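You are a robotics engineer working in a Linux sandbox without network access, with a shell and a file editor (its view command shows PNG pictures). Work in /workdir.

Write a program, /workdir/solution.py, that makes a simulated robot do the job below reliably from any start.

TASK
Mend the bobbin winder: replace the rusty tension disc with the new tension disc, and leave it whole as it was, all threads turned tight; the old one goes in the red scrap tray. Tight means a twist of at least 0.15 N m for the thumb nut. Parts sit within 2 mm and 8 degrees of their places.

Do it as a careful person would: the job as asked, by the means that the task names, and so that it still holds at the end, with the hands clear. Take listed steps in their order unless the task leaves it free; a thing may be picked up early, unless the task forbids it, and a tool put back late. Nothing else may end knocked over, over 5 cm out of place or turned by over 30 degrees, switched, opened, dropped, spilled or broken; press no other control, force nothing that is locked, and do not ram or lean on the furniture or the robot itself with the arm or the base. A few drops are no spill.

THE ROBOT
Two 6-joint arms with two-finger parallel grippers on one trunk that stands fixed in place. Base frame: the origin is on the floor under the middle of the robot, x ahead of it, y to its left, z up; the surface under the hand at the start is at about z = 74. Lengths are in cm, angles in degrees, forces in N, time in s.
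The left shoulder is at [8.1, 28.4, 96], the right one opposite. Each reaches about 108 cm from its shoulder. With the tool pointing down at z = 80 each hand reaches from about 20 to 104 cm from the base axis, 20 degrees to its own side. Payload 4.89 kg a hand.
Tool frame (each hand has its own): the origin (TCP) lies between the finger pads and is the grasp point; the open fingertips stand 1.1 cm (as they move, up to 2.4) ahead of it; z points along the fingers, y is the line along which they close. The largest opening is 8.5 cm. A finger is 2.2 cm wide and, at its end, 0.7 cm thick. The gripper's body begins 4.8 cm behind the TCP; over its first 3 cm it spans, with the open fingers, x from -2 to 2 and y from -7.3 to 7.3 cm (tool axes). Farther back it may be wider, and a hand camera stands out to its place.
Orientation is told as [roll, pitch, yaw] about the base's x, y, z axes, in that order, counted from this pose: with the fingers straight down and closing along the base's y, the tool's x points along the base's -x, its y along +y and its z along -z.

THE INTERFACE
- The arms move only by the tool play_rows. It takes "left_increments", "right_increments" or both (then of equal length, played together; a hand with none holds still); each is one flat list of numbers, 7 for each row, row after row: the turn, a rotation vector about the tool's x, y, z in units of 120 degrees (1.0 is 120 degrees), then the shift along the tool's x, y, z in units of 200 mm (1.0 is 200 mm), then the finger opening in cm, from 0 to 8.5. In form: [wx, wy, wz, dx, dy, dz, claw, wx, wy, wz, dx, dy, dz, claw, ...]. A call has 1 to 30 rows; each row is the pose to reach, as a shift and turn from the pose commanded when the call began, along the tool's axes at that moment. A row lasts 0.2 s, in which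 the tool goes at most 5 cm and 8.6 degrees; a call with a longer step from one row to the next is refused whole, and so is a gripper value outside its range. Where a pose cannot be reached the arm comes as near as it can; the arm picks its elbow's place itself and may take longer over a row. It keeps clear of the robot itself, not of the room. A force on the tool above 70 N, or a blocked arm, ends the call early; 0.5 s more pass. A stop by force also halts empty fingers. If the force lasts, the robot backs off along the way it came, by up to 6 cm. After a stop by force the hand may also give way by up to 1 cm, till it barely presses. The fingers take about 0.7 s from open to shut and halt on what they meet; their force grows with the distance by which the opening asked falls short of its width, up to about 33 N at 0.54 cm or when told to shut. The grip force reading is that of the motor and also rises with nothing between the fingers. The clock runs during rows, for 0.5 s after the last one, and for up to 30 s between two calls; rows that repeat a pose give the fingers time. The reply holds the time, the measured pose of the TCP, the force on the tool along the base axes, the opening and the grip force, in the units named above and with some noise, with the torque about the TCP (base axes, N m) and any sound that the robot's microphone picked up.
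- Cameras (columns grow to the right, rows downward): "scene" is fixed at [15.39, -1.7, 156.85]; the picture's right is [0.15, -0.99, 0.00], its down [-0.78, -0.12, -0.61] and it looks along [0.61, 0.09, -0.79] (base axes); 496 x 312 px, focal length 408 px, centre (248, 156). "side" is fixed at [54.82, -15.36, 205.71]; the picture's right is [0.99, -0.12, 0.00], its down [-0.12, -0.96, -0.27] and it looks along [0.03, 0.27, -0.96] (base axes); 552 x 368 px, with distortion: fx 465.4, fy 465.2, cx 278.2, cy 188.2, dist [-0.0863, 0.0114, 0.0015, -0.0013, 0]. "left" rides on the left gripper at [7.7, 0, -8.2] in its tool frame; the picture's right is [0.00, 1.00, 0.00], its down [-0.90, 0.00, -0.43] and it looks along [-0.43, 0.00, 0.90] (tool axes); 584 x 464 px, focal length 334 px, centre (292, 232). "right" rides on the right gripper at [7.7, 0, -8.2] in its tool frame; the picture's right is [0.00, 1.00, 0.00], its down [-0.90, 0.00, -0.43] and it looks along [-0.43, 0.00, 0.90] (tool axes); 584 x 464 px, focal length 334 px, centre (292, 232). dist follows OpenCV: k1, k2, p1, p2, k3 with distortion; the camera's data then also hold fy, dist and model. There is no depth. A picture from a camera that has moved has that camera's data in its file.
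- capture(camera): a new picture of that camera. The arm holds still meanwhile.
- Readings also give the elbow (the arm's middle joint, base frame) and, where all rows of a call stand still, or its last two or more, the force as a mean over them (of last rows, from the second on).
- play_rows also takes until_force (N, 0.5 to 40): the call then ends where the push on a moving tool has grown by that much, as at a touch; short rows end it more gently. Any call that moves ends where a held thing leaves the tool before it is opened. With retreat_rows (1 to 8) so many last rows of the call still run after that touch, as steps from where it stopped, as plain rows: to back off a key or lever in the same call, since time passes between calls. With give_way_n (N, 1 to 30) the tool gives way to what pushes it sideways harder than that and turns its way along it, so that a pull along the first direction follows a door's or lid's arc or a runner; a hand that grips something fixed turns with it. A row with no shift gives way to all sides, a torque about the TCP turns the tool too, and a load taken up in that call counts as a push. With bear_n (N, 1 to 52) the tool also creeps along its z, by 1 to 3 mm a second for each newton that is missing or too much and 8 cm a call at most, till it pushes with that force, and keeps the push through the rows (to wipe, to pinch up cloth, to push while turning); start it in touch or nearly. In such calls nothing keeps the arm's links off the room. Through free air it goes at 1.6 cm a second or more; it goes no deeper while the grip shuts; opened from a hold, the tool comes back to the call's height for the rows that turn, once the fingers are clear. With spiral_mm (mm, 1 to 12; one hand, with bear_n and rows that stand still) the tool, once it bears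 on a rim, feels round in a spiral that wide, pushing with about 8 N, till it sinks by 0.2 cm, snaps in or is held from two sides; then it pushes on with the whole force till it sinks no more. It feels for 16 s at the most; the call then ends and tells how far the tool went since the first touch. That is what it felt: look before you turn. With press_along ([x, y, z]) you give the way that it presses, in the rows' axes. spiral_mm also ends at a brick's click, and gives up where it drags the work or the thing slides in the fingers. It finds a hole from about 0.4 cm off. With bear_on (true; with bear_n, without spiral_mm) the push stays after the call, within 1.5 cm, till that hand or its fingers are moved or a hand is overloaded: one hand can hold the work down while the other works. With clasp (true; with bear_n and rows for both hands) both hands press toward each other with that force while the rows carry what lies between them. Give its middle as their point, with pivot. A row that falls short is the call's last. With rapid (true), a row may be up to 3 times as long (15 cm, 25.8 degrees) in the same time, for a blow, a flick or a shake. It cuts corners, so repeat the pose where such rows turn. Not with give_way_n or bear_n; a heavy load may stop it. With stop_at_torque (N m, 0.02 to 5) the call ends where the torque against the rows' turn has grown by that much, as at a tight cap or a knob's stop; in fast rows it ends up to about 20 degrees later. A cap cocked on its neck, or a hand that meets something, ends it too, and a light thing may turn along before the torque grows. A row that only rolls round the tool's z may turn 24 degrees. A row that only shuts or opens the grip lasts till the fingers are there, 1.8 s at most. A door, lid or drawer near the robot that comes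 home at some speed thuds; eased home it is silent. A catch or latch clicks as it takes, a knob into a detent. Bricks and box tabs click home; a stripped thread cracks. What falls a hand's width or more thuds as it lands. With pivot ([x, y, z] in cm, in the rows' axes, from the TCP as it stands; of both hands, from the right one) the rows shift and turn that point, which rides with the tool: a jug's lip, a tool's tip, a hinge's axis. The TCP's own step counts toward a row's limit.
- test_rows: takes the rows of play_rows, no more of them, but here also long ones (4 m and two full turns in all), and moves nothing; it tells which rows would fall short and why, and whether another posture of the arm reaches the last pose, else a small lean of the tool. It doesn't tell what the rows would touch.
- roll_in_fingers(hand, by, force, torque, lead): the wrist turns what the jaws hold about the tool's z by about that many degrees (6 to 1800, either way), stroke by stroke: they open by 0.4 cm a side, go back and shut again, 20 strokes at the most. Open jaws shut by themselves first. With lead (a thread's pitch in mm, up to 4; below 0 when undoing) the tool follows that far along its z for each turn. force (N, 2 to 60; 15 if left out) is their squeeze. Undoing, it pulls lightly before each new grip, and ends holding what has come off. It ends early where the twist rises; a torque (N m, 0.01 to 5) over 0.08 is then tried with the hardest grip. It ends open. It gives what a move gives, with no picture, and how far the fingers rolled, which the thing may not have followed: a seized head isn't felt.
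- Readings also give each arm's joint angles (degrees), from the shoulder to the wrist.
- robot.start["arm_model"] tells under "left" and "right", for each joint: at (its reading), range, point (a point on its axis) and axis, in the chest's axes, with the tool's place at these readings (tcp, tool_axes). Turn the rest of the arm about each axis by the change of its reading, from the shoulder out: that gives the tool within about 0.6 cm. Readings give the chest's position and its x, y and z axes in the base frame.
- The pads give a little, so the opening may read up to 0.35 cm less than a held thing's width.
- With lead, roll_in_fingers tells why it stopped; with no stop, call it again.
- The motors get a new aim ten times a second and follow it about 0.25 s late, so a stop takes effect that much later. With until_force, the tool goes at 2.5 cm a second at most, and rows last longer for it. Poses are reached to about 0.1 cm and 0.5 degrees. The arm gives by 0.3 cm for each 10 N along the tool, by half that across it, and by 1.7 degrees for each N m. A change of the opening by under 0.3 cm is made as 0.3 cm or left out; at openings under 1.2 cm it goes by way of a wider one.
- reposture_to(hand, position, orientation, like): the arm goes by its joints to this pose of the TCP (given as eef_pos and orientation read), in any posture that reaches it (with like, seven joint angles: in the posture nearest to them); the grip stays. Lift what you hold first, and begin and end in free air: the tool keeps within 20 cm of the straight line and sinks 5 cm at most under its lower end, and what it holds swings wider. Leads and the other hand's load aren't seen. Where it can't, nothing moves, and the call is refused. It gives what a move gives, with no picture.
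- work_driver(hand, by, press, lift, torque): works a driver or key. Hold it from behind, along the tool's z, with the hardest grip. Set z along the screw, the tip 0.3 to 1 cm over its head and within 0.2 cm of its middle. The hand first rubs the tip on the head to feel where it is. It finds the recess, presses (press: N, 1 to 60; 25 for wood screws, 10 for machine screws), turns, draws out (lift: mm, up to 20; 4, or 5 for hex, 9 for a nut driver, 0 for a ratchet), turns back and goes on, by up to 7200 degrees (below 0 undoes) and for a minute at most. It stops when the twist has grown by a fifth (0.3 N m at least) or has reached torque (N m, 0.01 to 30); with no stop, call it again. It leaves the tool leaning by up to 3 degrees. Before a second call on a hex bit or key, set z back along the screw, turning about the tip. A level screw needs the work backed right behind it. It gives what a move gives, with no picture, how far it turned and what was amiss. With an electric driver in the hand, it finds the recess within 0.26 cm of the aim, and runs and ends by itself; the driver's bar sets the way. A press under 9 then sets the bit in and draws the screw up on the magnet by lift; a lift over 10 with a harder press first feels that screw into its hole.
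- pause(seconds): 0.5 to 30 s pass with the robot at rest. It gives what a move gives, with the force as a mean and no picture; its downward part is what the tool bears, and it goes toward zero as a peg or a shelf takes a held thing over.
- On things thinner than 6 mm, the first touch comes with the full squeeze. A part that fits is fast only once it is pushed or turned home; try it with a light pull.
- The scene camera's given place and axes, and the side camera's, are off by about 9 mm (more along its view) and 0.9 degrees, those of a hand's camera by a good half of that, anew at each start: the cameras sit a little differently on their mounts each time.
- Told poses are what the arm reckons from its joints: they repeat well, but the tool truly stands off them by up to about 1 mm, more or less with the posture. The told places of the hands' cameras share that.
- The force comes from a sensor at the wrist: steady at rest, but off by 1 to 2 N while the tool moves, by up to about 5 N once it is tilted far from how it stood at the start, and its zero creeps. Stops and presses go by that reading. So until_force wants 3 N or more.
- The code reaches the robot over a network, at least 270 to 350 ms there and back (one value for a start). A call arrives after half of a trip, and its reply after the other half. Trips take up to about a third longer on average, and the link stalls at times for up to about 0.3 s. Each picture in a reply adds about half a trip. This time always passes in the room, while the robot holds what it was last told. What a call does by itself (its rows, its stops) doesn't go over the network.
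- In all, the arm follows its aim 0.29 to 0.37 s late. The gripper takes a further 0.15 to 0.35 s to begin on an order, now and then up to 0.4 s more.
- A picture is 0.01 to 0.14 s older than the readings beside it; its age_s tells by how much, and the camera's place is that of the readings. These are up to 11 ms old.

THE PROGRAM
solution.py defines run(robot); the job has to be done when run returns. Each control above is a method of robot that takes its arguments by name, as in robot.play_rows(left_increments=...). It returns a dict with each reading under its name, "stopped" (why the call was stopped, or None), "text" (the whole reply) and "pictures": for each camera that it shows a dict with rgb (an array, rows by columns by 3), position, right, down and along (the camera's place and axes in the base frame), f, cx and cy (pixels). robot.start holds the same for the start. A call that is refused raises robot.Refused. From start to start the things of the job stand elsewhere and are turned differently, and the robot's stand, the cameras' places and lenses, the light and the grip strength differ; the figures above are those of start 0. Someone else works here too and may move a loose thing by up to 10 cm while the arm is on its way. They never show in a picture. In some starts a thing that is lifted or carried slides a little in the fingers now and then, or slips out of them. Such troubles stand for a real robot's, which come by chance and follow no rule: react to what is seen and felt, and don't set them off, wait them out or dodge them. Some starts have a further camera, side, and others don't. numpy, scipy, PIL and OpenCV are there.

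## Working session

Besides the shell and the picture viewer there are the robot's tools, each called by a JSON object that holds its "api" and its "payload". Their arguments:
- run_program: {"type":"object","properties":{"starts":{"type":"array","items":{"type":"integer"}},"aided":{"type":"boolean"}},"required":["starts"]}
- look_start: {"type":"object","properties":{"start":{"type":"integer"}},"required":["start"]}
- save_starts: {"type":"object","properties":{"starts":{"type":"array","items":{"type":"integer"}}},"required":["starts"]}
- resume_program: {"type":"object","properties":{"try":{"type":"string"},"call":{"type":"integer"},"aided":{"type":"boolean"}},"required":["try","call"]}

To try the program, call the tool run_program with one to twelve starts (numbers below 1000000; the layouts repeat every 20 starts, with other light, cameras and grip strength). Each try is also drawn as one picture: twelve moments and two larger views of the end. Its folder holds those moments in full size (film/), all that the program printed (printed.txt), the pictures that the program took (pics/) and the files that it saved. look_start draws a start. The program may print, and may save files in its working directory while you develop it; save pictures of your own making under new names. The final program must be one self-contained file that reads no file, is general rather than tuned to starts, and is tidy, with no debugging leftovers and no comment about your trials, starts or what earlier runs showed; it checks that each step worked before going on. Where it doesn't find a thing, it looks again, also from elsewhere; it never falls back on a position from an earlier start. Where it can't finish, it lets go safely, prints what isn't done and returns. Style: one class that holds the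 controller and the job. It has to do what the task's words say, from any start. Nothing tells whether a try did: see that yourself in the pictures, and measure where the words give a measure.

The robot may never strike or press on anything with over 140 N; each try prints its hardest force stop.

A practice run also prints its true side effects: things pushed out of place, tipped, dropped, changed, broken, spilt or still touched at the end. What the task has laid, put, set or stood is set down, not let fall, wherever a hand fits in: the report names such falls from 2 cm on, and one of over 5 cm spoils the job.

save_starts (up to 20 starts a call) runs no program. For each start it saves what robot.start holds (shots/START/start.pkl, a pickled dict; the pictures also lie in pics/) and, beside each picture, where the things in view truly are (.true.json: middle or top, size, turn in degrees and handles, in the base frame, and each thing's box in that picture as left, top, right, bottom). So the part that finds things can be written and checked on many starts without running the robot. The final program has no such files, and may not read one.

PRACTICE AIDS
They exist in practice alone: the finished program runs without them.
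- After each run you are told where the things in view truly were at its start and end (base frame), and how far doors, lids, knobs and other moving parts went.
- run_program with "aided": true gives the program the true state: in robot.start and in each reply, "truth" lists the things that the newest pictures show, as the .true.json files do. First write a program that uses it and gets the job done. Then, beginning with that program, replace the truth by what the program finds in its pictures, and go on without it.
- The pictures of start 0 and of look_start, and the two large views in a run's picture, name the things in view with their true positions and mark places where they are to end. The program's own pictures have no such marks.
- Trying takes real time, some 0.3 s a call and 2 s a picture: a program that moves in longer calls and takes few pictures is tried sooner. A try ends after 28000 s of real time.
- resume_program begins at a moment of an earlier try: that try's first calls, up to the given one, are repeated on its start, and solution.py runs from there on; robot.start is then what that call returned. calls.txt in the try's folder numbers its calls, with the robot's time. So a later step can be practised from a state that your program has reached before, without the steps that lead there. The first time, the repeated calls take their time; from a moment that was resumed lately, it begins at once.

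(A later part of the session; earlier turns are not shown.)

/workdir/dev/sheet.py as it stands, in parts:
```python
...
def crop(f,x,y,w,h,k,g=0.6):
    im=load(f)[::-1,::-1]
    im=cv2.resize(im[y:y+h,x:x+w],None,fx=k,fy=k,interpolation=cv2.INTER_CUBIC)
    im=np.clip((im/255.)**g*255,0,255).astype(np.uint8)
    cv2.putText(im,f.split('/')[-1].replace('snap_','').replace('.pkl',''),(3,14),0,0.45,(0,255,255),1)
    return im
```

{"api": "run_program", "payload": {"starts": [141,142,144,146,148,151,153,154,156,157,159,170]}}

```text
start 141: the program ran to its end; ended at 1289 s after 495 calls; force stops 0; side effects: none; picture: runs/044_start141/film.png
truly, at the start (base frame, cm): tension disc middle [48.6, 5.4, 75.9], turned -135.0 degrees; tension disc middle [73.4, 11.2, 82.0], turned -135.0 degrees; brass washer middle [73.4, 11.2, 82.8], turned -135.0 degrees; tension spring middle [73.4, 11.2, 83.7], turned -135.0 degrees; thumb nut middle [73.4, 11.2, 85.1], turned -135.0 degrees; rusty tension disc middle [73.4, 11.2, 81.7], turned -135.0 degrees; red scrap tray top [53.3, -2.9, 74.4], turned -38.0 degrees; scrap tray middle [53.3, -2.9, 75.2], turned -128.0 degrees; winder leaflet middle [87.7, -8.3, 87.3], turned -130.0 degrees
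truly, at the end (base frame, cm): tension disc middle [73.4, 11.2, 81.7], turned -135.0 degrees; tension disc middle [73.4, 11.2, 82.0], turned -120.0 degrees; brass washer middle [73.4, 11.2, 82.8], turned -134.0 degrees; tension spring middle [73.5, 11.2, 83.7], turned -131.0 degrees; thumb nut middle [73.4, 11.2, 85.1], turned 134.0 degrees; rusty tension disc middle [53.0, -3.1, 74.6], turned -134.0 degrees; red scrap tray top [53.3, -2.9, 74.4], turned -38.0 degrees; scrap tray middle [53.3, -2.9, 75.2], turned -128.0 degrees; winder leaflet middle [87.7, -8.3, 87.3], turned -130.0 degrees

start 142: the program ran to its end; ended at 1134 s after 432 calls; force stops 0; side effects: none; picture: runs/044_start142/film.png
truly, at the start (base frame, cm): tension disc middle [38.2, -20.5, 75.9], turned 180.0 degrees; tension disc middle [59.8, -34.0, 82.0], turned 180.0 degrees; felt washer middle [59.8, -34.0, 82.4], turned 180.0 degrees; brass washer middle [59.8, -34.0, 82.8], turned 180.0 degrees; tension spring middle [59.8, -34.0, 83.7], turned 180.0 degrees; thumb nut middle [59.8, -34.0, 85.1], turned 180.0 degrees; rusty tension disc middle [59.8, -34.0, 81.7], turned 180.0 degrees; red scrap tray top [33.3, -37.9, 74.4], turned -79.0 degrees; winder leaflet middle [58.5, -60.7, 87.3], turned 176.0 degrees; scrap tray middle [33.3, -37.9, 75.2], turned -169.0 degrees
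truly, at the end (base frame, cm): tension disc middle [59.8, -34.0, 81.7], turned -174.0 degrees; tension disc middle [59.8, -34.0, 82.0], turned 165.0 degrees; felt washer middle [59.8, -34.0, 82.4], turned -180.0 degrees; brass washer middle [59.8, -34.0, 82.8], turned -180.0 degrees; tension spring middle [59.8, -34.0, 83.7], turned 180.0 degrees; thumb nut middle [59.8, -34.0, 85.1], turned 67.0 degrees; rusty tension disc middle [33.1, -38.0, 74.6], turned 172.0 degrees; red scrap tray top [33.3, -37.9, 74.4], turned -79.0 degrees; winder leaflet middle [58.5, -60.7, 87.3], turned 176.0 degrees; scrap tray middle [33.3, -37.9, 75.2], turned -169.0 degrees

start 144: the program ran to its end; ended at 1194 s after 424 calls; force stops 0; side effects: none; picture: runs/044_start144/film.png
truly, at the start (base frame, cm): tension disc middle [45.0, 1.9, 75.9], turned -135.0 degrees; tension disc middle [69.9, 7.6, 82.0], turned -135.0 degrees; brass washer middle [69.9, 7.6, 82.8], turned -135.0 degrees; tension spring middle [69.9, 7.6, 83.7], turned -135.0 degrees; thumb nut middle [69.9, 7.6, 85.1], turned -135.0 degrees; rusty tension disc middle [69.9, 7.6, 81.7], turned -135.0 degrees; red scrap tray top [52.7, -9.9, 74.4], turned -39.0 degrees; scrap tray middle [52.7, -9.9, 75.2], turned -129.0 degrees; winder leaflet middle [83.4, -6.8, 87.3], turned -137.0 degrees
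truly, at the end (base frame, cm):

start 146: the program ran to its end; ended at 1190 s after 448 calls; force stops 0; side effects: none; picture: runs/044_start146/film.png
truly, at the start (base frame, cm): tension disc middle [48.6, 5.4, 75.9], turned -135.0 degrees; tension disc middle [73.4, 11.2, 82.0], turned -135.0 degrees; felt washer middle [73.4, 11.2, 82.4], turned -135.0 degrees; brass washer middle [73.4, 11.2, 82.8], turned -135.0 degrees; tension spring middle [73.4, 11.2, 83.7], turned -135.0 degrees; thumb nut middle [73.4, 11.2, 85.1], turned -135.0 degrees; rusty tension disc middle [73.4, 11.2, 81.7], turned -135.0 degrees; red scrap tray top [57.6, -5.4, 74.4], turned -59.0 degrees; scrap tray middle [57.6, -5.4, 75.2], turned -149.0 degrees; winder leaflet middle [88.3, -12.6, 87.3], turned -139.0 degrees
truly, at the end (base frame, cm):

start 148: the program ran to its end; ended at 1145 s after 430 calls; force stops 0; side effects: none; picture: runs/044_start148/film.png
truly, at the start (base frame, cm): tension disc middle [45.0, 1.9, 75.9], turned -135.0 degrees; tension disc middle [69.9, 7.7, 82.0], turned -135.0 degrees; brass washer middle [69.9, 7.7, 82.8], turned -135.0 degrees; tension spring middle [69.9, 7.7, 83.7], turned -135.0 degrees; thumb nut middle [69.9, 7.7, 85.1], turned -135.0 degrees; rusty tension disc middle [69.9, 7.7, 81.7], turned -135.0 degrees; red scrap tray top [50.8, -4.7, 74.4], turned -45.0 degrees; winder leaflet middle [81.0, -12.4, 87.3], turned -132.0 degrees; scrap tray middle [50.8, -4.7, 75.2], turned -135.0 degrees
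truly, at the end (base frame, cm): tension disc middle [69.8, 7.7, 81.7], turned -134.0 degrees; tension disc middle [69.8, 7.6, 82.0], turned -135.0 degrees; brass washer middle [69.8, 7.7, 82.8], turned -134.0 degrees; tension spring middle [69.9, 7.7, 83.7], turned -128.0 degrees; thumb nut middle [69.9, 7.7, 85.1], turned 123.0 degrees; rusty tension disc middle [50.6, -4.9, 74.6], turned -134.0 degrees; red scrap tray top [50.8, -4.7, 74.4], turned -45.0 degrees; scrap tray middle [50.8, -4.7, 75.2], turned -135.0 degrees; winder leaflet middle [81.0, -12.4, 87.3], turned -132.0 degrees

start 151: the program ran to its end; ended at 1193 s after 475 calls; force stops 0; side effects: none; picture: runs/044_start151/film.png
truly, at the start (base frame, cm): tension disc middle [45.0, 1.9, 75.9], turned -135.0 degrees; tension disc middle [69.9, 7.6, 82.0], turned -135.0 degrees; brass washer middle [69.9, 7.6, 82.8], turned -135.0 degrees; tension spring middle [69.9, 7.6, 83.7], turned -135.0 degrees; thumb nut middle [69.9, 7.6, 85.1], turned -135.0 degrees; rusty tension disc middle [69.9, 7.6, 81.7], turned -135.0 degrees; red scrap tray top [58.3, -16.8, 74.4], turned -29.0 degrees; scrap tray middle [58.3, -16.8, 75.2], turned -119.0 degrees
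truly, at the end (base frame, cm): tension disc middle [69.8, 7.6, 81.7], turned -135.0 degrees; tension disc middle [69.9, 7.6, 82.0], turned -130.0 degrees; brass washer middle [69.8, 7.6, 82.8], turned -134.0 degrees; tension spring middle [69.9, 7.6, 83.7], turned -132.0 degrees; thumb nut middle [69.9, 7.6, 85.1], turned 133.0 degrees; rusty tension disc middle [58.2, -17.0, 74.6], turned -136.0 degrees; red scrap tray top [58.3, -16.8, 74.4], turned -29.0 degrees; winder leaflet middle [88.0, -2.2, 87.3], turned -129.0 degrees; scrap tray middle [58.3, -16.8, 75.2], turned -119.0 degrees

start 153: the program ran to its end; ended at 1174 s after 416 calls; force stops 0; side effects: none; picture: runs/044_start153/film.png
truly, at the start (base frame, cm): tension disc middle [48.6, 5.4, 75.9], turned -135.0 degrees; tension disc middle [73.4, 11.2, 82.0], turned -135.0 degrees; brass washer middle [73.4, 11.2, 82.8], turned -135.0 degrees; tension spring middle [73.4, 11.2, 83.7], turned -135.0 degrees; thumb nut middle [73.4, 11.2, 85.1], turned -135.0 degrees; rusty tension disc middle [73.4, 11.2, 81.7], turned -135.0 degrees; red scrap tray top [59.7, -6.9, 74.4], turned -26.0 degrees; scrap tray middle [59.7, -6.9, 75.2], turned -116.0 degrees; winder leaflet middle [83.0, -10.8, 87.3], turned -130.0 degrees
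truly, at the end (base frame, cm):

start 154: the program ran to its end; ended at 1208 s after 426 calls; force stops 0; side effects: none; picture: runs/044_start154/film.png
truly, at the start (base frame, cm): tension disc middle [48.6, 5.4, 75.9], turned -135.0 degrees; tension disc middle [73.4, 11.2, 82.0], turned -135.0 degrees; brass washer middle [73.4, 11.2, 82.8], turned -135.0 degrees; tension spring middle [73.4, 11.2, 83.7], turned -135.0 degrees; thumb nut middle [73.4, 11.2, 85.1], turned -135.0 degrees; rusty tension disc middle [73.4, 11.2, 81.7], turned -135.0 degrees; red scrap tray top [58.3, -4.2, 74.4], turned -42.0 degrees; scrap tray middle [58.3, -4.2, 75.2], turned -132.0 degrees
truly, at the end (base frame, cm): tension disc middle [73.4, 11.2, 81.7], turned -122.0 degrees; tension disc middle [73.4, 11.2, 82.0], turned -134.0 degrees; brass washer middle [73.4, 11.2, 82.8], turned -134.0 degrees; tension spring middle [73.4, 11.2, 83.7], turned -136.0 degrees; thumb nut middle [73.4, 11.2, 85.1], turned 148.0 degrees; rusty tension disc middle [58.1, -4.3, 74.6], turned -134.0 degrees; red scrap tray top [58.3, -4.2, 74.4], turned -42.0 degrees; winder leaflet middle [92.6, 1.7, 87.3], turned -138.0 degrees; scrap tray middle [58.3, -4.2, 75.2], turned -132.0 degrees

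start 156: the program ran to its end; ended at 1165 s after 436 calls; force stops 0; side effects: none; picture: runs/044_start156/film.png
truly, at the start (base frame, cm): tension disc middle [48.6, 5.4, 75.9], turned -135.0 degrees; tension disc middle [73.4, 11.2, 82.0], turned -135.0 degrees; brass washer middle [73.4, 11.2, 82.8], turned -135.0 degrees; tension spring middle [73.4, 11.2, 83.7], turned -135.0 degrees; thumb nut middle [73.4, 11.2, 85.1], turned -135.0 degrees; rusty tension disc middle [73.4, 11.2, 81.7], turned -135.0 degrees; red scrap tray top [54.8, -2.5, 74.4], turned -69.0 degrees; scrap tray middle [54.8, -2.5, 75.2], turned -159.0 degrees; winder leaflet middle [86.8, -11.8, 87.3], turned -145.0 degrees
truly, at the end (base frame, cm): tension disc middle [73.4, 11.1, 81.7], turned -135.0 degrees; tension disc middle [73.4, 11.2, 82.0], turned -136.0 degrees; brass washer middle [73.4, 11.2, 82.8], turned -135.0 degrees; tension spring middle [73.3, 11.1, 83.7], turned -135.0 degrees; thumb nut middle [73.4, 11.2, 85.1], turned 131.0 degrees; rusty tension disc middle [54.6, -2.6, 74.6], turned -135.0 degrees; red scrap tray top [54.8, -2.5, 74.4], turned -69.0 degrees; scrap tray middle [54.8, -2.5, 75.2], turned -159.0 degrees; winder leaflet middle [86.8, -11.8, 87.3], turned -145.0 degrees

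start 157: the program ran to its end; ended at 1179 s after 420 calls; force stops 0; side effects: none; picture: runs/044_start157/film.png
truly, at the start (base frame, cm): tension disc middle [45.0, 1.9, 75.9], turned -135.0 degrees; tension disc middle [69.9, 7.6, 82.0], turned -135.0 degrees; brass washer middle [69.9, 7.6, 82.8], turned -135.0 degrees; tension spring middle [69.9, 7.6, 83.7], turned -135.0 degrees; thumb nut middle [69.9, 7.6, 85.1], turned -135.0 degrees; rusty tension disc middle [69.9, 7.6, 81.7], turned -135.0 degrees; red scrap tray top [52.2, -11.1, 74.4], turned -47.0 degrees; scrap tray middle [52.2, -11.1, 75.2], turned -137.0 degrees; winder leaflet middle [85.8, -8.5, 87.3], turned -133.0 degrees
truly, at the end (base frame, cm):

start 159: the program ran to its end; ended at 1240 s after 479 calls; force stops 0; side effects: none; picture: runs/044_start159/film.png
truly, at the start (base frame, cm): tension disc middle [48.2, -25.5, 75.9], turned 180.0 degrees; tension disc middle [69.8, -39.0, 82.0], turned -180.0 degrees; brass washer middle [69.8, -39.0, 82.8], turned -180.0 degrees; tension spring middle [69.8, -39.0, 83.7], turned -180.0 degrees; thumb nut middle [69.8, -39.0, 85.1], turned -180.0 degrees; rusty tension disc middle [69.8, -39.0, 81.7], turned -180.0 degrees; red scrap tray top [46.8, -42.0, 74.4], turned -99.0 degrees; scrap tray middle [46.8, -42.0, 75.2], turned 171.0 degrees; winder leaflet middle [67.7, -61.5, 87.3], turned 175.0 degrees
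truly, at the end (base frame, cm): tension disc middle [69.8, -39.0, 81.7], turned -180.0 degrees; tension disc middle [69.8, -39.0, 82.0], turned 176.0 degrees; brass washer middle [69.8, -39.0, 82.8], turned 180.0 degrees; tension spring middle [69.9, -39.0, 83.7], turned -180.0 degrees; thumb nut middle [69.8, -39.0, 85.1], turned 88.0 degrees; rusty tension disc middle [46.8, -42.0, 74.6], turned 177.0 degrees; red scrap tray top [46.8, -42.0, 74.4], turned -99.0 degrees; winder leaflet middle [67.7, -61.5, 87.3], turned 175.0 degrees; scrap tray middle [46.8, -42.0, 75.2], turned 171.0 degrees

start 170: the program ran to its end; ended at 1220 s after 466 calls; force stops 0; side effects: none; picture: runs/044_start170/film.png
truly, at the start (base frame, cm): tension disc middle [55.6, 12.5, 75.9], turned -135.0 degrees; tension disc middle [80.5, 18.2, 82.0], turned -135.0 degrees; brass washer middle [80.5, 18.2, 82.8], turned -135.0 degrees; tension spring middle [80.5, 18.2, 83.7], turned -135.0 degrees; thumb nut middle [80.5, 18.2, 85.1], turned -135.0 degrees; rusty tension disc middle [80.5, 18.2, 81.7], turned -135.0 degrees; red scrap tray top [64.6, -0.3, 74.4], turned -33.0 degrees; scrap tray middle [64.6, -0.3, 75.2], turned -123.0 degrees
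truly, at the end (base frame, cm): tension disc middle [80.5, 18.2, 81.7], turned -135.0 degrees; tension disc middle [80.5, 18.2, 82.0], turned -140.0 degrees; brass washer middle [80.4, 18.2, 82.8], turned -134.0 degrees; tension spring middle [80.5, 18.2, 83.7], turned -135.0 degrees; thumb nut middle [80.5, 18.2, 85.1], turned 129.0 degrees; rusty tension disc middle [64.4, -0.4, 74.6], turned -135.0 degrees; red scrap tray top [64.6, -0.3, 74.4], turned -33.0 degrees; scrap tray middle [64.6, -0.3, 75.2], turned -123.0 degrees; winder leaflet middle [91.9, -7.7, 87.3], turned -129.0 degrees
```

```bash
cd /workdir; for d in runs/044_*; do echo -n "$(basename $d):$(wc -c < $d/printed.txt) "; done; echo; cut -d' ' -f4- runs/044_start141/calls.txt | cut -c1-40 | sort | uniq -c | sort -rn | head -8; python3 - <<'EOF'
import cv2, numpy as np, glob
rows=[]
for s in (144,146,153,157):
    im=cv2.imread(f'runs/044_start{s}/film.png')[600:]
    last=cv2.imread(sorted(glob.glob(f'runs/044_start{s}/pics/*.png'))[-1])
    a=im[130:,100:560]; b=cv2.resize(im[:,700:1220],(351,270)); c=cv2.resize(last,(340,270))
    rows.append(np.hstack([a,b,c]))
cv2.imwrite('v/ends.png',np.vstack(rows))
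EOF
```

```text
044_start141:0 044_start142:0 044_start144:0 044_start146:0 044_start148:0 044_start151:0 044_start153:0 044_start154:0 044_start156:0 044_start157:0 044_start159:0 044_start170:0 
    442 play_rows
     39 capture
     14 roll_in_fingers
```

View /workdir/v/ends.png

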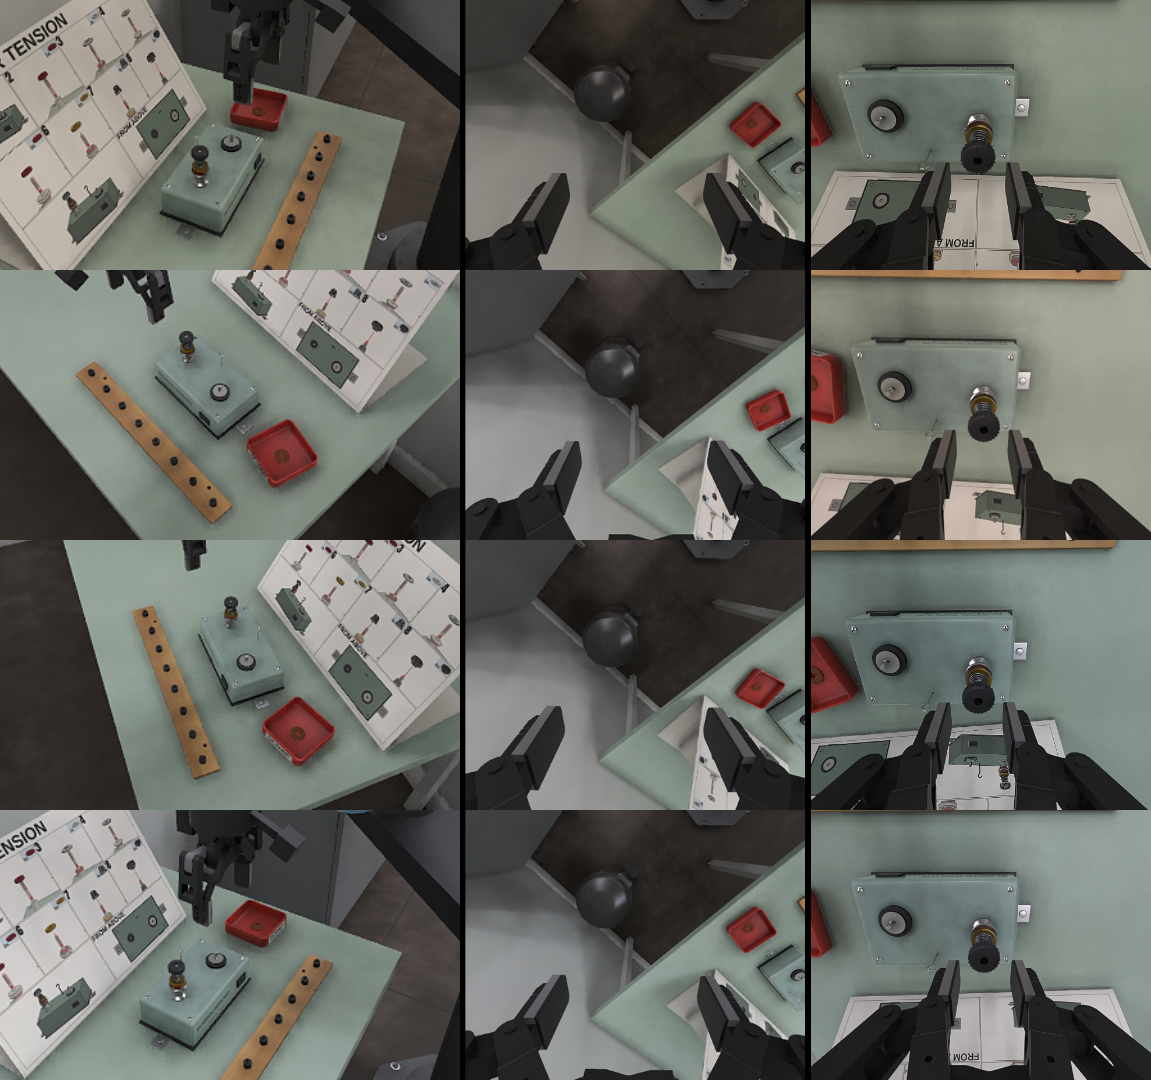

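{"api": "run_program", "payload": {"starts": [160,163,165,167,169,172,175,178,182,205,209,216]}}

```text
start 160: the program ran to its end; ended at 1176 s after 461 calls; force stops 0; side effects: none; picture: runs/045_start160/film.png
truly, at the start (base frame, cm): tension disc middle [48.6, 5.4, 75.9], turned -135.0 degrees; tension disc middle [73.4, 11.2, 82.0], turned -135.0 degrees; brass washer middle [73.4, 11.2, 82.8], turned -135.0 degrees; tension spring middle [73.4, 11.2, 83.7], turned -135.0 degrees; thumb nut middle [73.4, 11.2, 85.1], turned -135.0 degrees; rusty tension disc middle [73.4, 11.2, 81.7], turned -135.0 degrees; red scrap tray top [54.0, -3.3, 74.4], turned -29.0 degrees; scrap tray middle [54.0, -3.3, 75.2], turned -119.0 degrees; winder leaflet middle [78.3, -7.8, 87.3], turned -134.0 degrees
truly, at the end (base frame, cm): tension disc middle [73.4, 11.1, 81.7], turned -135.0 degrees; tension disc middle [73.4, 11.2, 82.0], turned -136.0 degrees; brass washer middle [73.4, 11.2, 82.8], turned -134.0 degrees; tension spring middle [73.4, 11.1, 83.7], turned -136.0 degrees; thumb nut middle [73.4, 11.2, 85.1], turned 144.0 degrees; rusty tension disc middle [53.7, -3.5, 74.6], turned -135.0 degrees; red scrap tray top [54.0, -3.3, 74.4], turned -29.0 degrees; winder leaflet middle [78.3, -7.8, 87.3], turned -134.0 degrees; scrap tray middle [54.0, -3.3, 75.2], turned -119.0 degrees

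start 163: the program ran to its end; ended at 1234 s after 456 calls; force stops 0; side effects: none; picture: runs/045_start163/film.png
truly, at the start (base frame, cm): tension disc middle [41.5, 5.4, 75.9], turned -135.0 degrees; tension disc middle [66.3, 11.2, 82.0], turned -135.0 degrees; brass washer middle [66.3, 11.2, 82.8], turned -135.0 degrees; tension spring middle [66.3, 11.2, 83.7], turned -135.0 degrees; thumb nut middle [66.3, 11.2, 85.1], turned -135.0 degrees; rusty tension disc middle [66.3, 11.2, 81.7], turned -135.0 degrees; red scrap tray top [52.4, -7.4, 74.4], turned -56.0 degrees; scrap tray middle [52.4, -7.4, 75.2], turned -146.0 degrees; winder leaflet middle [78.7, -9.4, 87.3], turned -142.0 degrees
truly, at the end (base frame, cm): tension disc middle [66.3, 11.2, 81.7], turned -135.0 degrees; tension disc middle [66.3, 11.2, 82.0], turned -132.0 degrees; brass washer middle [66.4, 11.2, 82.8], turned -134.0 degrees; tension spring middle [66.3, 11.2, 83.7], turned -135.0 degrees; thumb nut middle [66.3, 11.2, 85.1], turned 136.0 degrees; rusty tension disc middle [52.3, -7.4, 74.6], turned -135.0 degrees; red scrap tray top [52.4, -7.4, 74.4], turned -56.0 degrees; winder leaflet middle [78.7, -9.4, 87.3], turned -142.0 degrees; scrap tray middle [52.4, -7.4, 75.2], turned -146.0 degrees

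start 165: the program ran to its end; ended at 1270 s after 465 calls; force stops 0; side effects: none; picture: runs/045_start165/film.png
truly, at the start (base frame, cm): tension disc middle [52.1, 9.0, 75.9], turned -135.0 degrees; tension disc middle [76.9, 14.7, 82.0], turned -135.0 degrees; brass washer middle [76.9, 14.7, 82.8], turned -135.0 degrees; tension spring middle [76.9, 14.7, 83.7], turned -135.0 degrees; thumb nut middle [76.9, 14.7, 85.1], turned -135.0 degrees; rusty tension disc middle [76.9, 14.7, 81.7], turned -135.0 degrees; red scrap tray top [56.8, -0.4, 74.4], turned -29.0 degrees; scrap tray middle [56.8, -0.4, 75.2], turned -119.0 degrees
truly, at the end (base frame, cm):

start 167: the program ran to its end; ended at 1209 s after 458 calls; force stops 0; side effects: none; picture: runs/045_start167/film.png
truly, at the start (base frame, cm): tension disc middle [45.0, 1.9, 75.9], turned -135.0 degrees; tension disc middle [69.9, 7.6, 82.0], turned -135.0 degrees; brass washer middle [69.9, 7.6, 82.8], turned -135.0 degrees; tension spring middle [69.9, 7.6, 83.7], turned -135.0 degrees; thumb nut middle [69.9, 7.6, 85.1], turned -135.0 degrees; rusty tension disc middle [69.9, 7.6, 81.7], turned -135.0 degrees; red scrap tray top [49.7, -8.8, 74.4], turned -56.0 degrees; winder leaflet middle [75.0, -12.9, 87.3], turned -133.0 degrees; scrap tray middle [49.7, -8.8, 75.2], turned -146.0 degrees
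truly, at the end (base frame, cm):

start 169: the program ran to its end; ended at 1145 s after 433 calls; force stops 0; side effects: none; picture: runs/045_start169/film.png
truly, at the start (base frame, cm): tension disc middle [45.0, 9.0, 75.9], turned -135.0 degrees; tension disc middle [69.9, 14.7, 82.0], turned -135.0 degrees; brass washer middle [69.9, 14.7, 82.8], turned -135.0 degrees; tension spring middle [69.9, 14.7, 83.7], turned -135.0 degrees; thumb nut middle [69.9, 14.7, 85.1], turned -135.0 degrees; rusty tension disc middle [69.9, 14.7, 81.7], turned -135.0 degrees; red scrap tray top [52.2, -4.4, 74.4], turned -65.0 degrees; scrap tray middle [52.2, -4.4, 75.2], turned -155.0 degrees
truly, at the end (base frame, cm): tension disc middle [69.9, 14.7, 81.7], turned -135.0 degrees; tension disc middle [69.9, 14.7, 82.0], turned -135.0 degrees; brass washer middle [69.9, 14.8, 82.8], turned -135.0 degrees; tension spring middle [69.9, 14.7, 83.7], turned -134.0 degrees; thumb nut middle [69.9, 14.7, 85.1], turned 152.0 degrees; rusty tension disc middle [52.1, -4.5, 74.6], turned -135.0 degrees; red scrap tray top [52.2, -4.4, 74.4], turned -65.0 degrees; winder leaflet middle [88.7, -0.9, 87.3], turned -119.0 degrees; scrap tray middle [52.2, -4.4, 75.2], turned -155.0 degrees

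start 172: the program ran to its end; ended at 1168 s after 442 calls; force stops 0; side effects: none; picture: runs/045_start172/film.png
truly, at the start (base frame, cm): tension disc middle [48.2, -25.5, 75.9], turned 180.0 degrees; tension disc middle [69.8, -39.0, 82.0], turned 180.0 degrees; brass washer middle [69.8, -39.0, 82.8], turned 180.0 degrees; tension spring middle [69.8, -39.0, 83.7], turned 180.0 degrees; thumb nut middle [69.8, -39.0, 85.1], turned 180.0 degrees; rusty tension disc middle [69.8, -39.0, 81.7], turned 180.0 degrees; red scrap tray top [46.6, -36.8, 74.4], turned -106.0 degrees; scrap tray middle [46.6, -36.8, 75.2], turned 164.0 degrees; winder leaflet middle [62.8, -64.5, 87.3], turned 161.0 degrees
truly, at the end (base frame, cm): tension disc middle [69.8, -39.0, 81.7], turned 180.0 degrees; tension disc middle [69.8, -39.1, 82.0], turned 167.0 degrees; brass washer middle [69.8, -39.0, 82.8], turned -179.0 degrees; tension spring middle [69.9, -39.0, 83.7], turned 180.0 degrees; thumb nut middle [69.8, -39.0, 85.1], turned 24.0 degrees; rusty tension disc middle [46.5, -37.1, 74.6], turned -180.0 degrees; red scrap tray top [46.6, -36.8, 74.4], turned -106.0 degrees; scrap tray middle [46.6, -36.8, 75.2], turned 164.0 degrees; winder leaflet middle [62.8, -64.5, 87.3], turned 161.0 degrees

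start 175: the program ran to its end; ended at 1217 s after 475 calls; force stops 0; side effects: none; picture: runs/045_start175/film.png
truly, at the start (base frame, cm): tension disc middle [45.0, 1.9, 75.9], turned -135.0 degrees; tension disc middle [69.9, 7.6, 82.0], turned -135.0 degrees; brass washer middle [69.9, 7.6, 82.8], turned -135.0 degrees; tension spring middle [69.9, 7.6, 83.7], turned -135.0 degrees; thumb nut middle [69.9, 7.6, 85.1], turned -135.0 degrees; rusty tension disc middle [69.9, 7.6, 81.7], turned -135.0 degrees; red scrap tray top [59.7, -12.9, 74.4], turned -16.0 degrees; scrap tray middle [59.7, -12.9, 75.2], turned -106.0 degrees; winder leaflet middle [89.6, 0.4, 87.3], turned -135.0 degrees
truly, at the end (base frame, cm): tension disc middle [69.8, 7.6, 81.7], turned -139.0 degrees; tension disc middle [69.9, 7.6, 82.0], turned -136.0 degrees; brass washer middle [69.8, 7.6, 82.8], turned -136.0 degrees; tension spring middle [70.0, 7.6, 83.7], turned -137.0 degrees; thumb nut middle [69.9, 7.6, 85.1], turned 135.0 degrees; rusty tension disc middle [59.5, -13.0, 74.6], turned -134.0 degrees; red scrap tray top [59.7, -12.9, 74.4], turned -16.0 degrees; winder leaflet middle [89.6, 0.4, 87.3], turned -135.0 degrees; scrap tray middle [59.7, -12.9, 75.2], turned -106.0 degrees

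start 178: the program ran to its end; ended at 1212 s after 433 calls; force stops 0; side effects: none; picture: runs/045_start178/film.png
truly, at the start (base frame, cm): tension disc middle [55.6, 12.5, 75.9], turned -135.0 degrees; tension disc middle [80.5, 18.2, 82.0], turned -135.0 degrees; brass washer middle [80.5, 18.2, 82.8], turned -135.0 degrees; tension spring middle [80.5, 18.2, 83.7], turned -135.0 degrees; thumb nut middle [80.5, 18.2, 85.1], turned -135.0 degrees; rusty tension disc middle [80.5, 18.2, 81.7], turned -135.0 degrees; red scrap tray top [62.4, 3.4, 74.4], turned -35.0 degrees; scrap tray middle [62.4, 3.4, 75.2], turned -125.0 degrees
truly, at the end (base frame, cm):

start 182: the program ran to its end; ended at 1822 s after 713 calls; force stops 0; side effects: none; picture: runs/045_start182/film.png
truly, at the start (base frame, cm): tension disc middle [38.2, -20.5, 75.9], turned 180.0 degrees; tension disc middle [59.8, -34.0, 82.0], turned 180.0 degrees; brass washer middle [59.8, -34.0, 82.8], turned 180.0 degrees; tension spring middle [59.8, -34.0, 83.7], turned 180.0 degrees; thumb nut middle [59.8, -34.0, 85.1], turned 180.0 degrees; rusty tension disc middle [59.8, -34.0, 81.7], turned 180.0 degrees; red scrap tray top [33.3, -37.9, 74.4], turned -79.0 degrees; winder leaflet middle [58.5, -60.7, 87.3], turned 176.0 degrees; scrap tray middle [33.3, -37.9, 75.2], turned -169.0 degrees
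truly, at the end (base frame, cm): tension disc middle [59.8, -34.0, 81.7], turned 180.0 degrees; tension disc middle [59.8, -34.0, 82.0], turned 180.0 degrees; brass washer middle [59.8, -34.0, 82.8], turned -179.0 degrees; tension spring middle [59.8, -34.0, 83.7], turned -180.0 degrees; thumb nut middle [59.8, -34.0, 85.1], turned 141.0 degrees; rusty tension disc middle [33.1, -38.0, 74.6], turned 180.0 degrees; red scrap tray top [33.3, -37.9, 74.4], turned -79.0 degrees; scrap tray middle [33.3, -37.9, 75.2], turned -169.0 degrees; winder leaflet middle [57.8, -61.5, 87.3], turned 174.0 degrees

start 205: the program ran to its end; ended at 1190 s after 456 calls; force stops 0; side effects: none; picture: runs/045_start205/film.png
truly, at the start (base frame, cm): tension disc middle [52.1, 9.0, 75.9], turned -135.0 degrees; tension disc middle [76.9, 14.7, 82.0], turned -135.0 degrees; brass washer middle [76.9, 14.7, 82.8], turned -135.0 degrees; tension spring middle [76.9, 14.7, 83.7], turned -135.0 degrees; thumb nut middle [76.9, 14.7, 85.1], turned -135.0 degrees; rusty tension disc middle [76.9, 14.7, 81.7], turned -135.0 degrees; red scrap tray top [56.8, -0.4, 74.4], turned -29.0 degrees; scrap tray middle [56.8, -0.4, 75.2], turned -119.0 degrees
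truly, at the end (base frame, cm): tension disc middle [76.9, 14.7, 81.7], turned -135.0 degrees; tension disc middle [76.9, 14.7, 82.0], turned -137.0 degrees; brass washer middle [76.9, 14.7, 82.8], turned -134.0 degrees; tension spring middle [76.9, 14.7, 83.7], turned -135.0 degrees; thumb nut middle [76.9, 14.7, 85.1], turned 131.0 degrees; rusty tension disc middle [56.6, -0.8, 74.6], turned -134.0 degrees; red scrap tray top [56.8, -0.4, 74.4], turned -29.0 degrees; winder leaflet middle [95.2, 7.2, 87.3], turned -130.0 degrees; scrap tray middle [56.8, -0.4, 75.2], turned -119.0 degrees

start 209: the program ran to its end; ended at 1242 s after 479 calls; force stops 0; side effects: none; picture: runs/045_start209/film.png
truly, at the start (base frame, cm): tension disc middle [45.0, 9.0, 75.9], turned -135.0 degrees; tension disc middle [69.9, 14.7, 82.0], turned -135.0 degrees; brass washer middle [69.9, 14.7, 82.8], turned -135.0 degrees; tension spring middle [69.9, 14.7, 83.7], turned -135.0 degrees; thumb nut middle [69.9, 14.7, 85.1], turned -135.0 degrees; rusty tension disc middle [69.9, 14.7, 81.7], turned -135.0 degrees; red scrap tray top [52.2, -4.4, 74.4], turned -65.0 degrees; scrap tray middle [52.2, -4.4, 75.2], turned -155.0 degrees; winder leaflet middle [88.7, -0.9, 87.3], turned -119.0 degrees
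truly, at the end (base frame, cm):

start 216: the program ran to its end; ended at 1180 s after 475 calls; force stops 0; side effects: none; picture: runs/045_start216/film.png
truly, at the start (base frame, cm): tension disc middle [48.6, 5.4, 75.9], turned -135.0 degrees; tension disc middle [73.4, 11.2, 82.0], turned -135.0 degrees; brass washer middle [73.4, 11.2, 82.8], turned -135.0 degrees; tension spring middle [73.4, 11.2, 83.7], turned -135.0 degrees; thumb nut middle [73.4, 11.2, 85.1], turned -135.0 degrees; rusty tension disc middle [73.4, 11.2, 81.7], turned -135.0 degrees; red scrap tray top [54.8, -2.5, 74.4], turned -69.0 degrees; winder leaflet middle [86.8, -11.8, 87.3], turned -145.0 degrees; scrap tray middle [54.8, -2.5, 75.2], turned -159.0 degrees
truly, at the end (base frame, cm): tension disc middle [73.4, 11.2, 81.7], turned -135.0 degrees; tension disc middle [73.4, 11.2, 82.0], turned -123.0 degrees; brass washer middle [73.4, 11.2, 82.8], turned -134.0 degrees; tension spring middle [73.4, 11.2, 83.7], turned -134.0 degrees; thumb nut middle [73.4, 11.2, 85.1], turned 133.0 degrees; rusty tension disc middle [54.7, -2.7, 74.6], turned -133.0 degrees; red scrap tray top [54.8, -2.5, 74.4], turned -69.0 degrees; scrap tray middle [54.8, -2.5, 75.2], turned -159.0 degrees; winder leaflet middle [86.8, -11.8, 87.3], turned -145.0 degrees
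```

```bash
cd /workdir; cmp solution.py dev/final_044.py && echo same; ls; ls -d */ | head -50; ls runs 2>/dev/null | tail -5
```

```text
same
__pycache__
dev
pics
runs
shots
solution.py
src
start0
v
__pycache__/
dev/
pics/
runs/
shots/
src/
start0/
v/
045_start178
045_start182
045_start205
045_start209
045_start216
```

```bash
cd /workdir; for d in runs/045_*; do echo "$d printed=$(wc -c < $d/printed.txt) calls=$(wc -l < $d/calls.txt) pics=$(ls $d/pics/*.png | wc -l)"; done; ls runs/045_start182; ls runs/045_start182/film
```

```text
runs/045_start160 printed=0 calls=461 pics=40
runs/045_start163 printed=0 calls=456 pics=40
runs/045_start165 printed=0 calls=465 pics=49
runs/045_start167 printed=0 calls=458 pics=41
runs/045_start169 printed=0 calls=433 pics=40
runs/045_start172 printed=0 calls=442 pics=40
runs/045_start175 printed=0 calls=475 pics=48
runs/045_start178 printed=0 calls=433 pics=41
runs/045_start182 printed=0 calls=713 pics=78
runs/045_start205 printed=0 calls=456 pics=40
runs/045_start209 printed=0 calls=479 pics=41
runs/045_start216 printed=0 calls=475 pics=41
calls.txt
film
film.png
pics
printed.txt
solution.py
00_0s.png
01_38s.png
02_74s.png
03_166s.png
04_346s.png
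05_477s.png
06_591s.png
07_808s.png
08_1119s.png
09_1383s.png
10_1622s.png
11_1822s.png
```

```bash
cd /workdir; python3 - <<'E'
from PIL import Image, ImageDraw
import glob
rows=[]
for s in (165,167,178,209):
    d=f'runs/045_start{s}'
    f=Image.open(d+'/film.png').convert('RGB')
    print(f.size)
    a=f.crop((0,600,f.size[0],f.size[1]))
    last=sorted(glob.glob(d+'/pics/*.png'))[-1]
    print(last)
    b=Image.open(last).convert('RGB')
    b=b.resize((int(b.size[0]*a.size[1]/b.size[1]),a.size[1]))
    r=Image.new('RGB',(a.size[0]+b.size[0],a.size[1]))
    r.paste(a,(0,0)); r.paste(b,(a.size[0],0))
    ImageDraw.Draw(r).text((5,5),str(s),fill=(255,255,0))
    rows.append(r)
for k in (0,1):
    rr=rows[2*k:2*k+2]
    W=max(r.size[0] for r in rr); H=sum(r.size[1] for r in rr)
    o=Image.new('RGB',(W,H)); y=0
    for r in rr: o.paste(r,(0,y)); y+=r.size[1]
    o.save(f'v/ends45_{k}.png'); print(o.size)
E
```

```text
(1280, 1000)
runs/045_start165/pics/482_left.png
(1280, 1000)
runs/045_start167/pics/464_left.png
(1280, 1000)
runs/045_start178/pics/436_left.png
(1280, 1000)
runs/045_start209/pics/483_left.png
(1783, 800)
(1783, 800)
```

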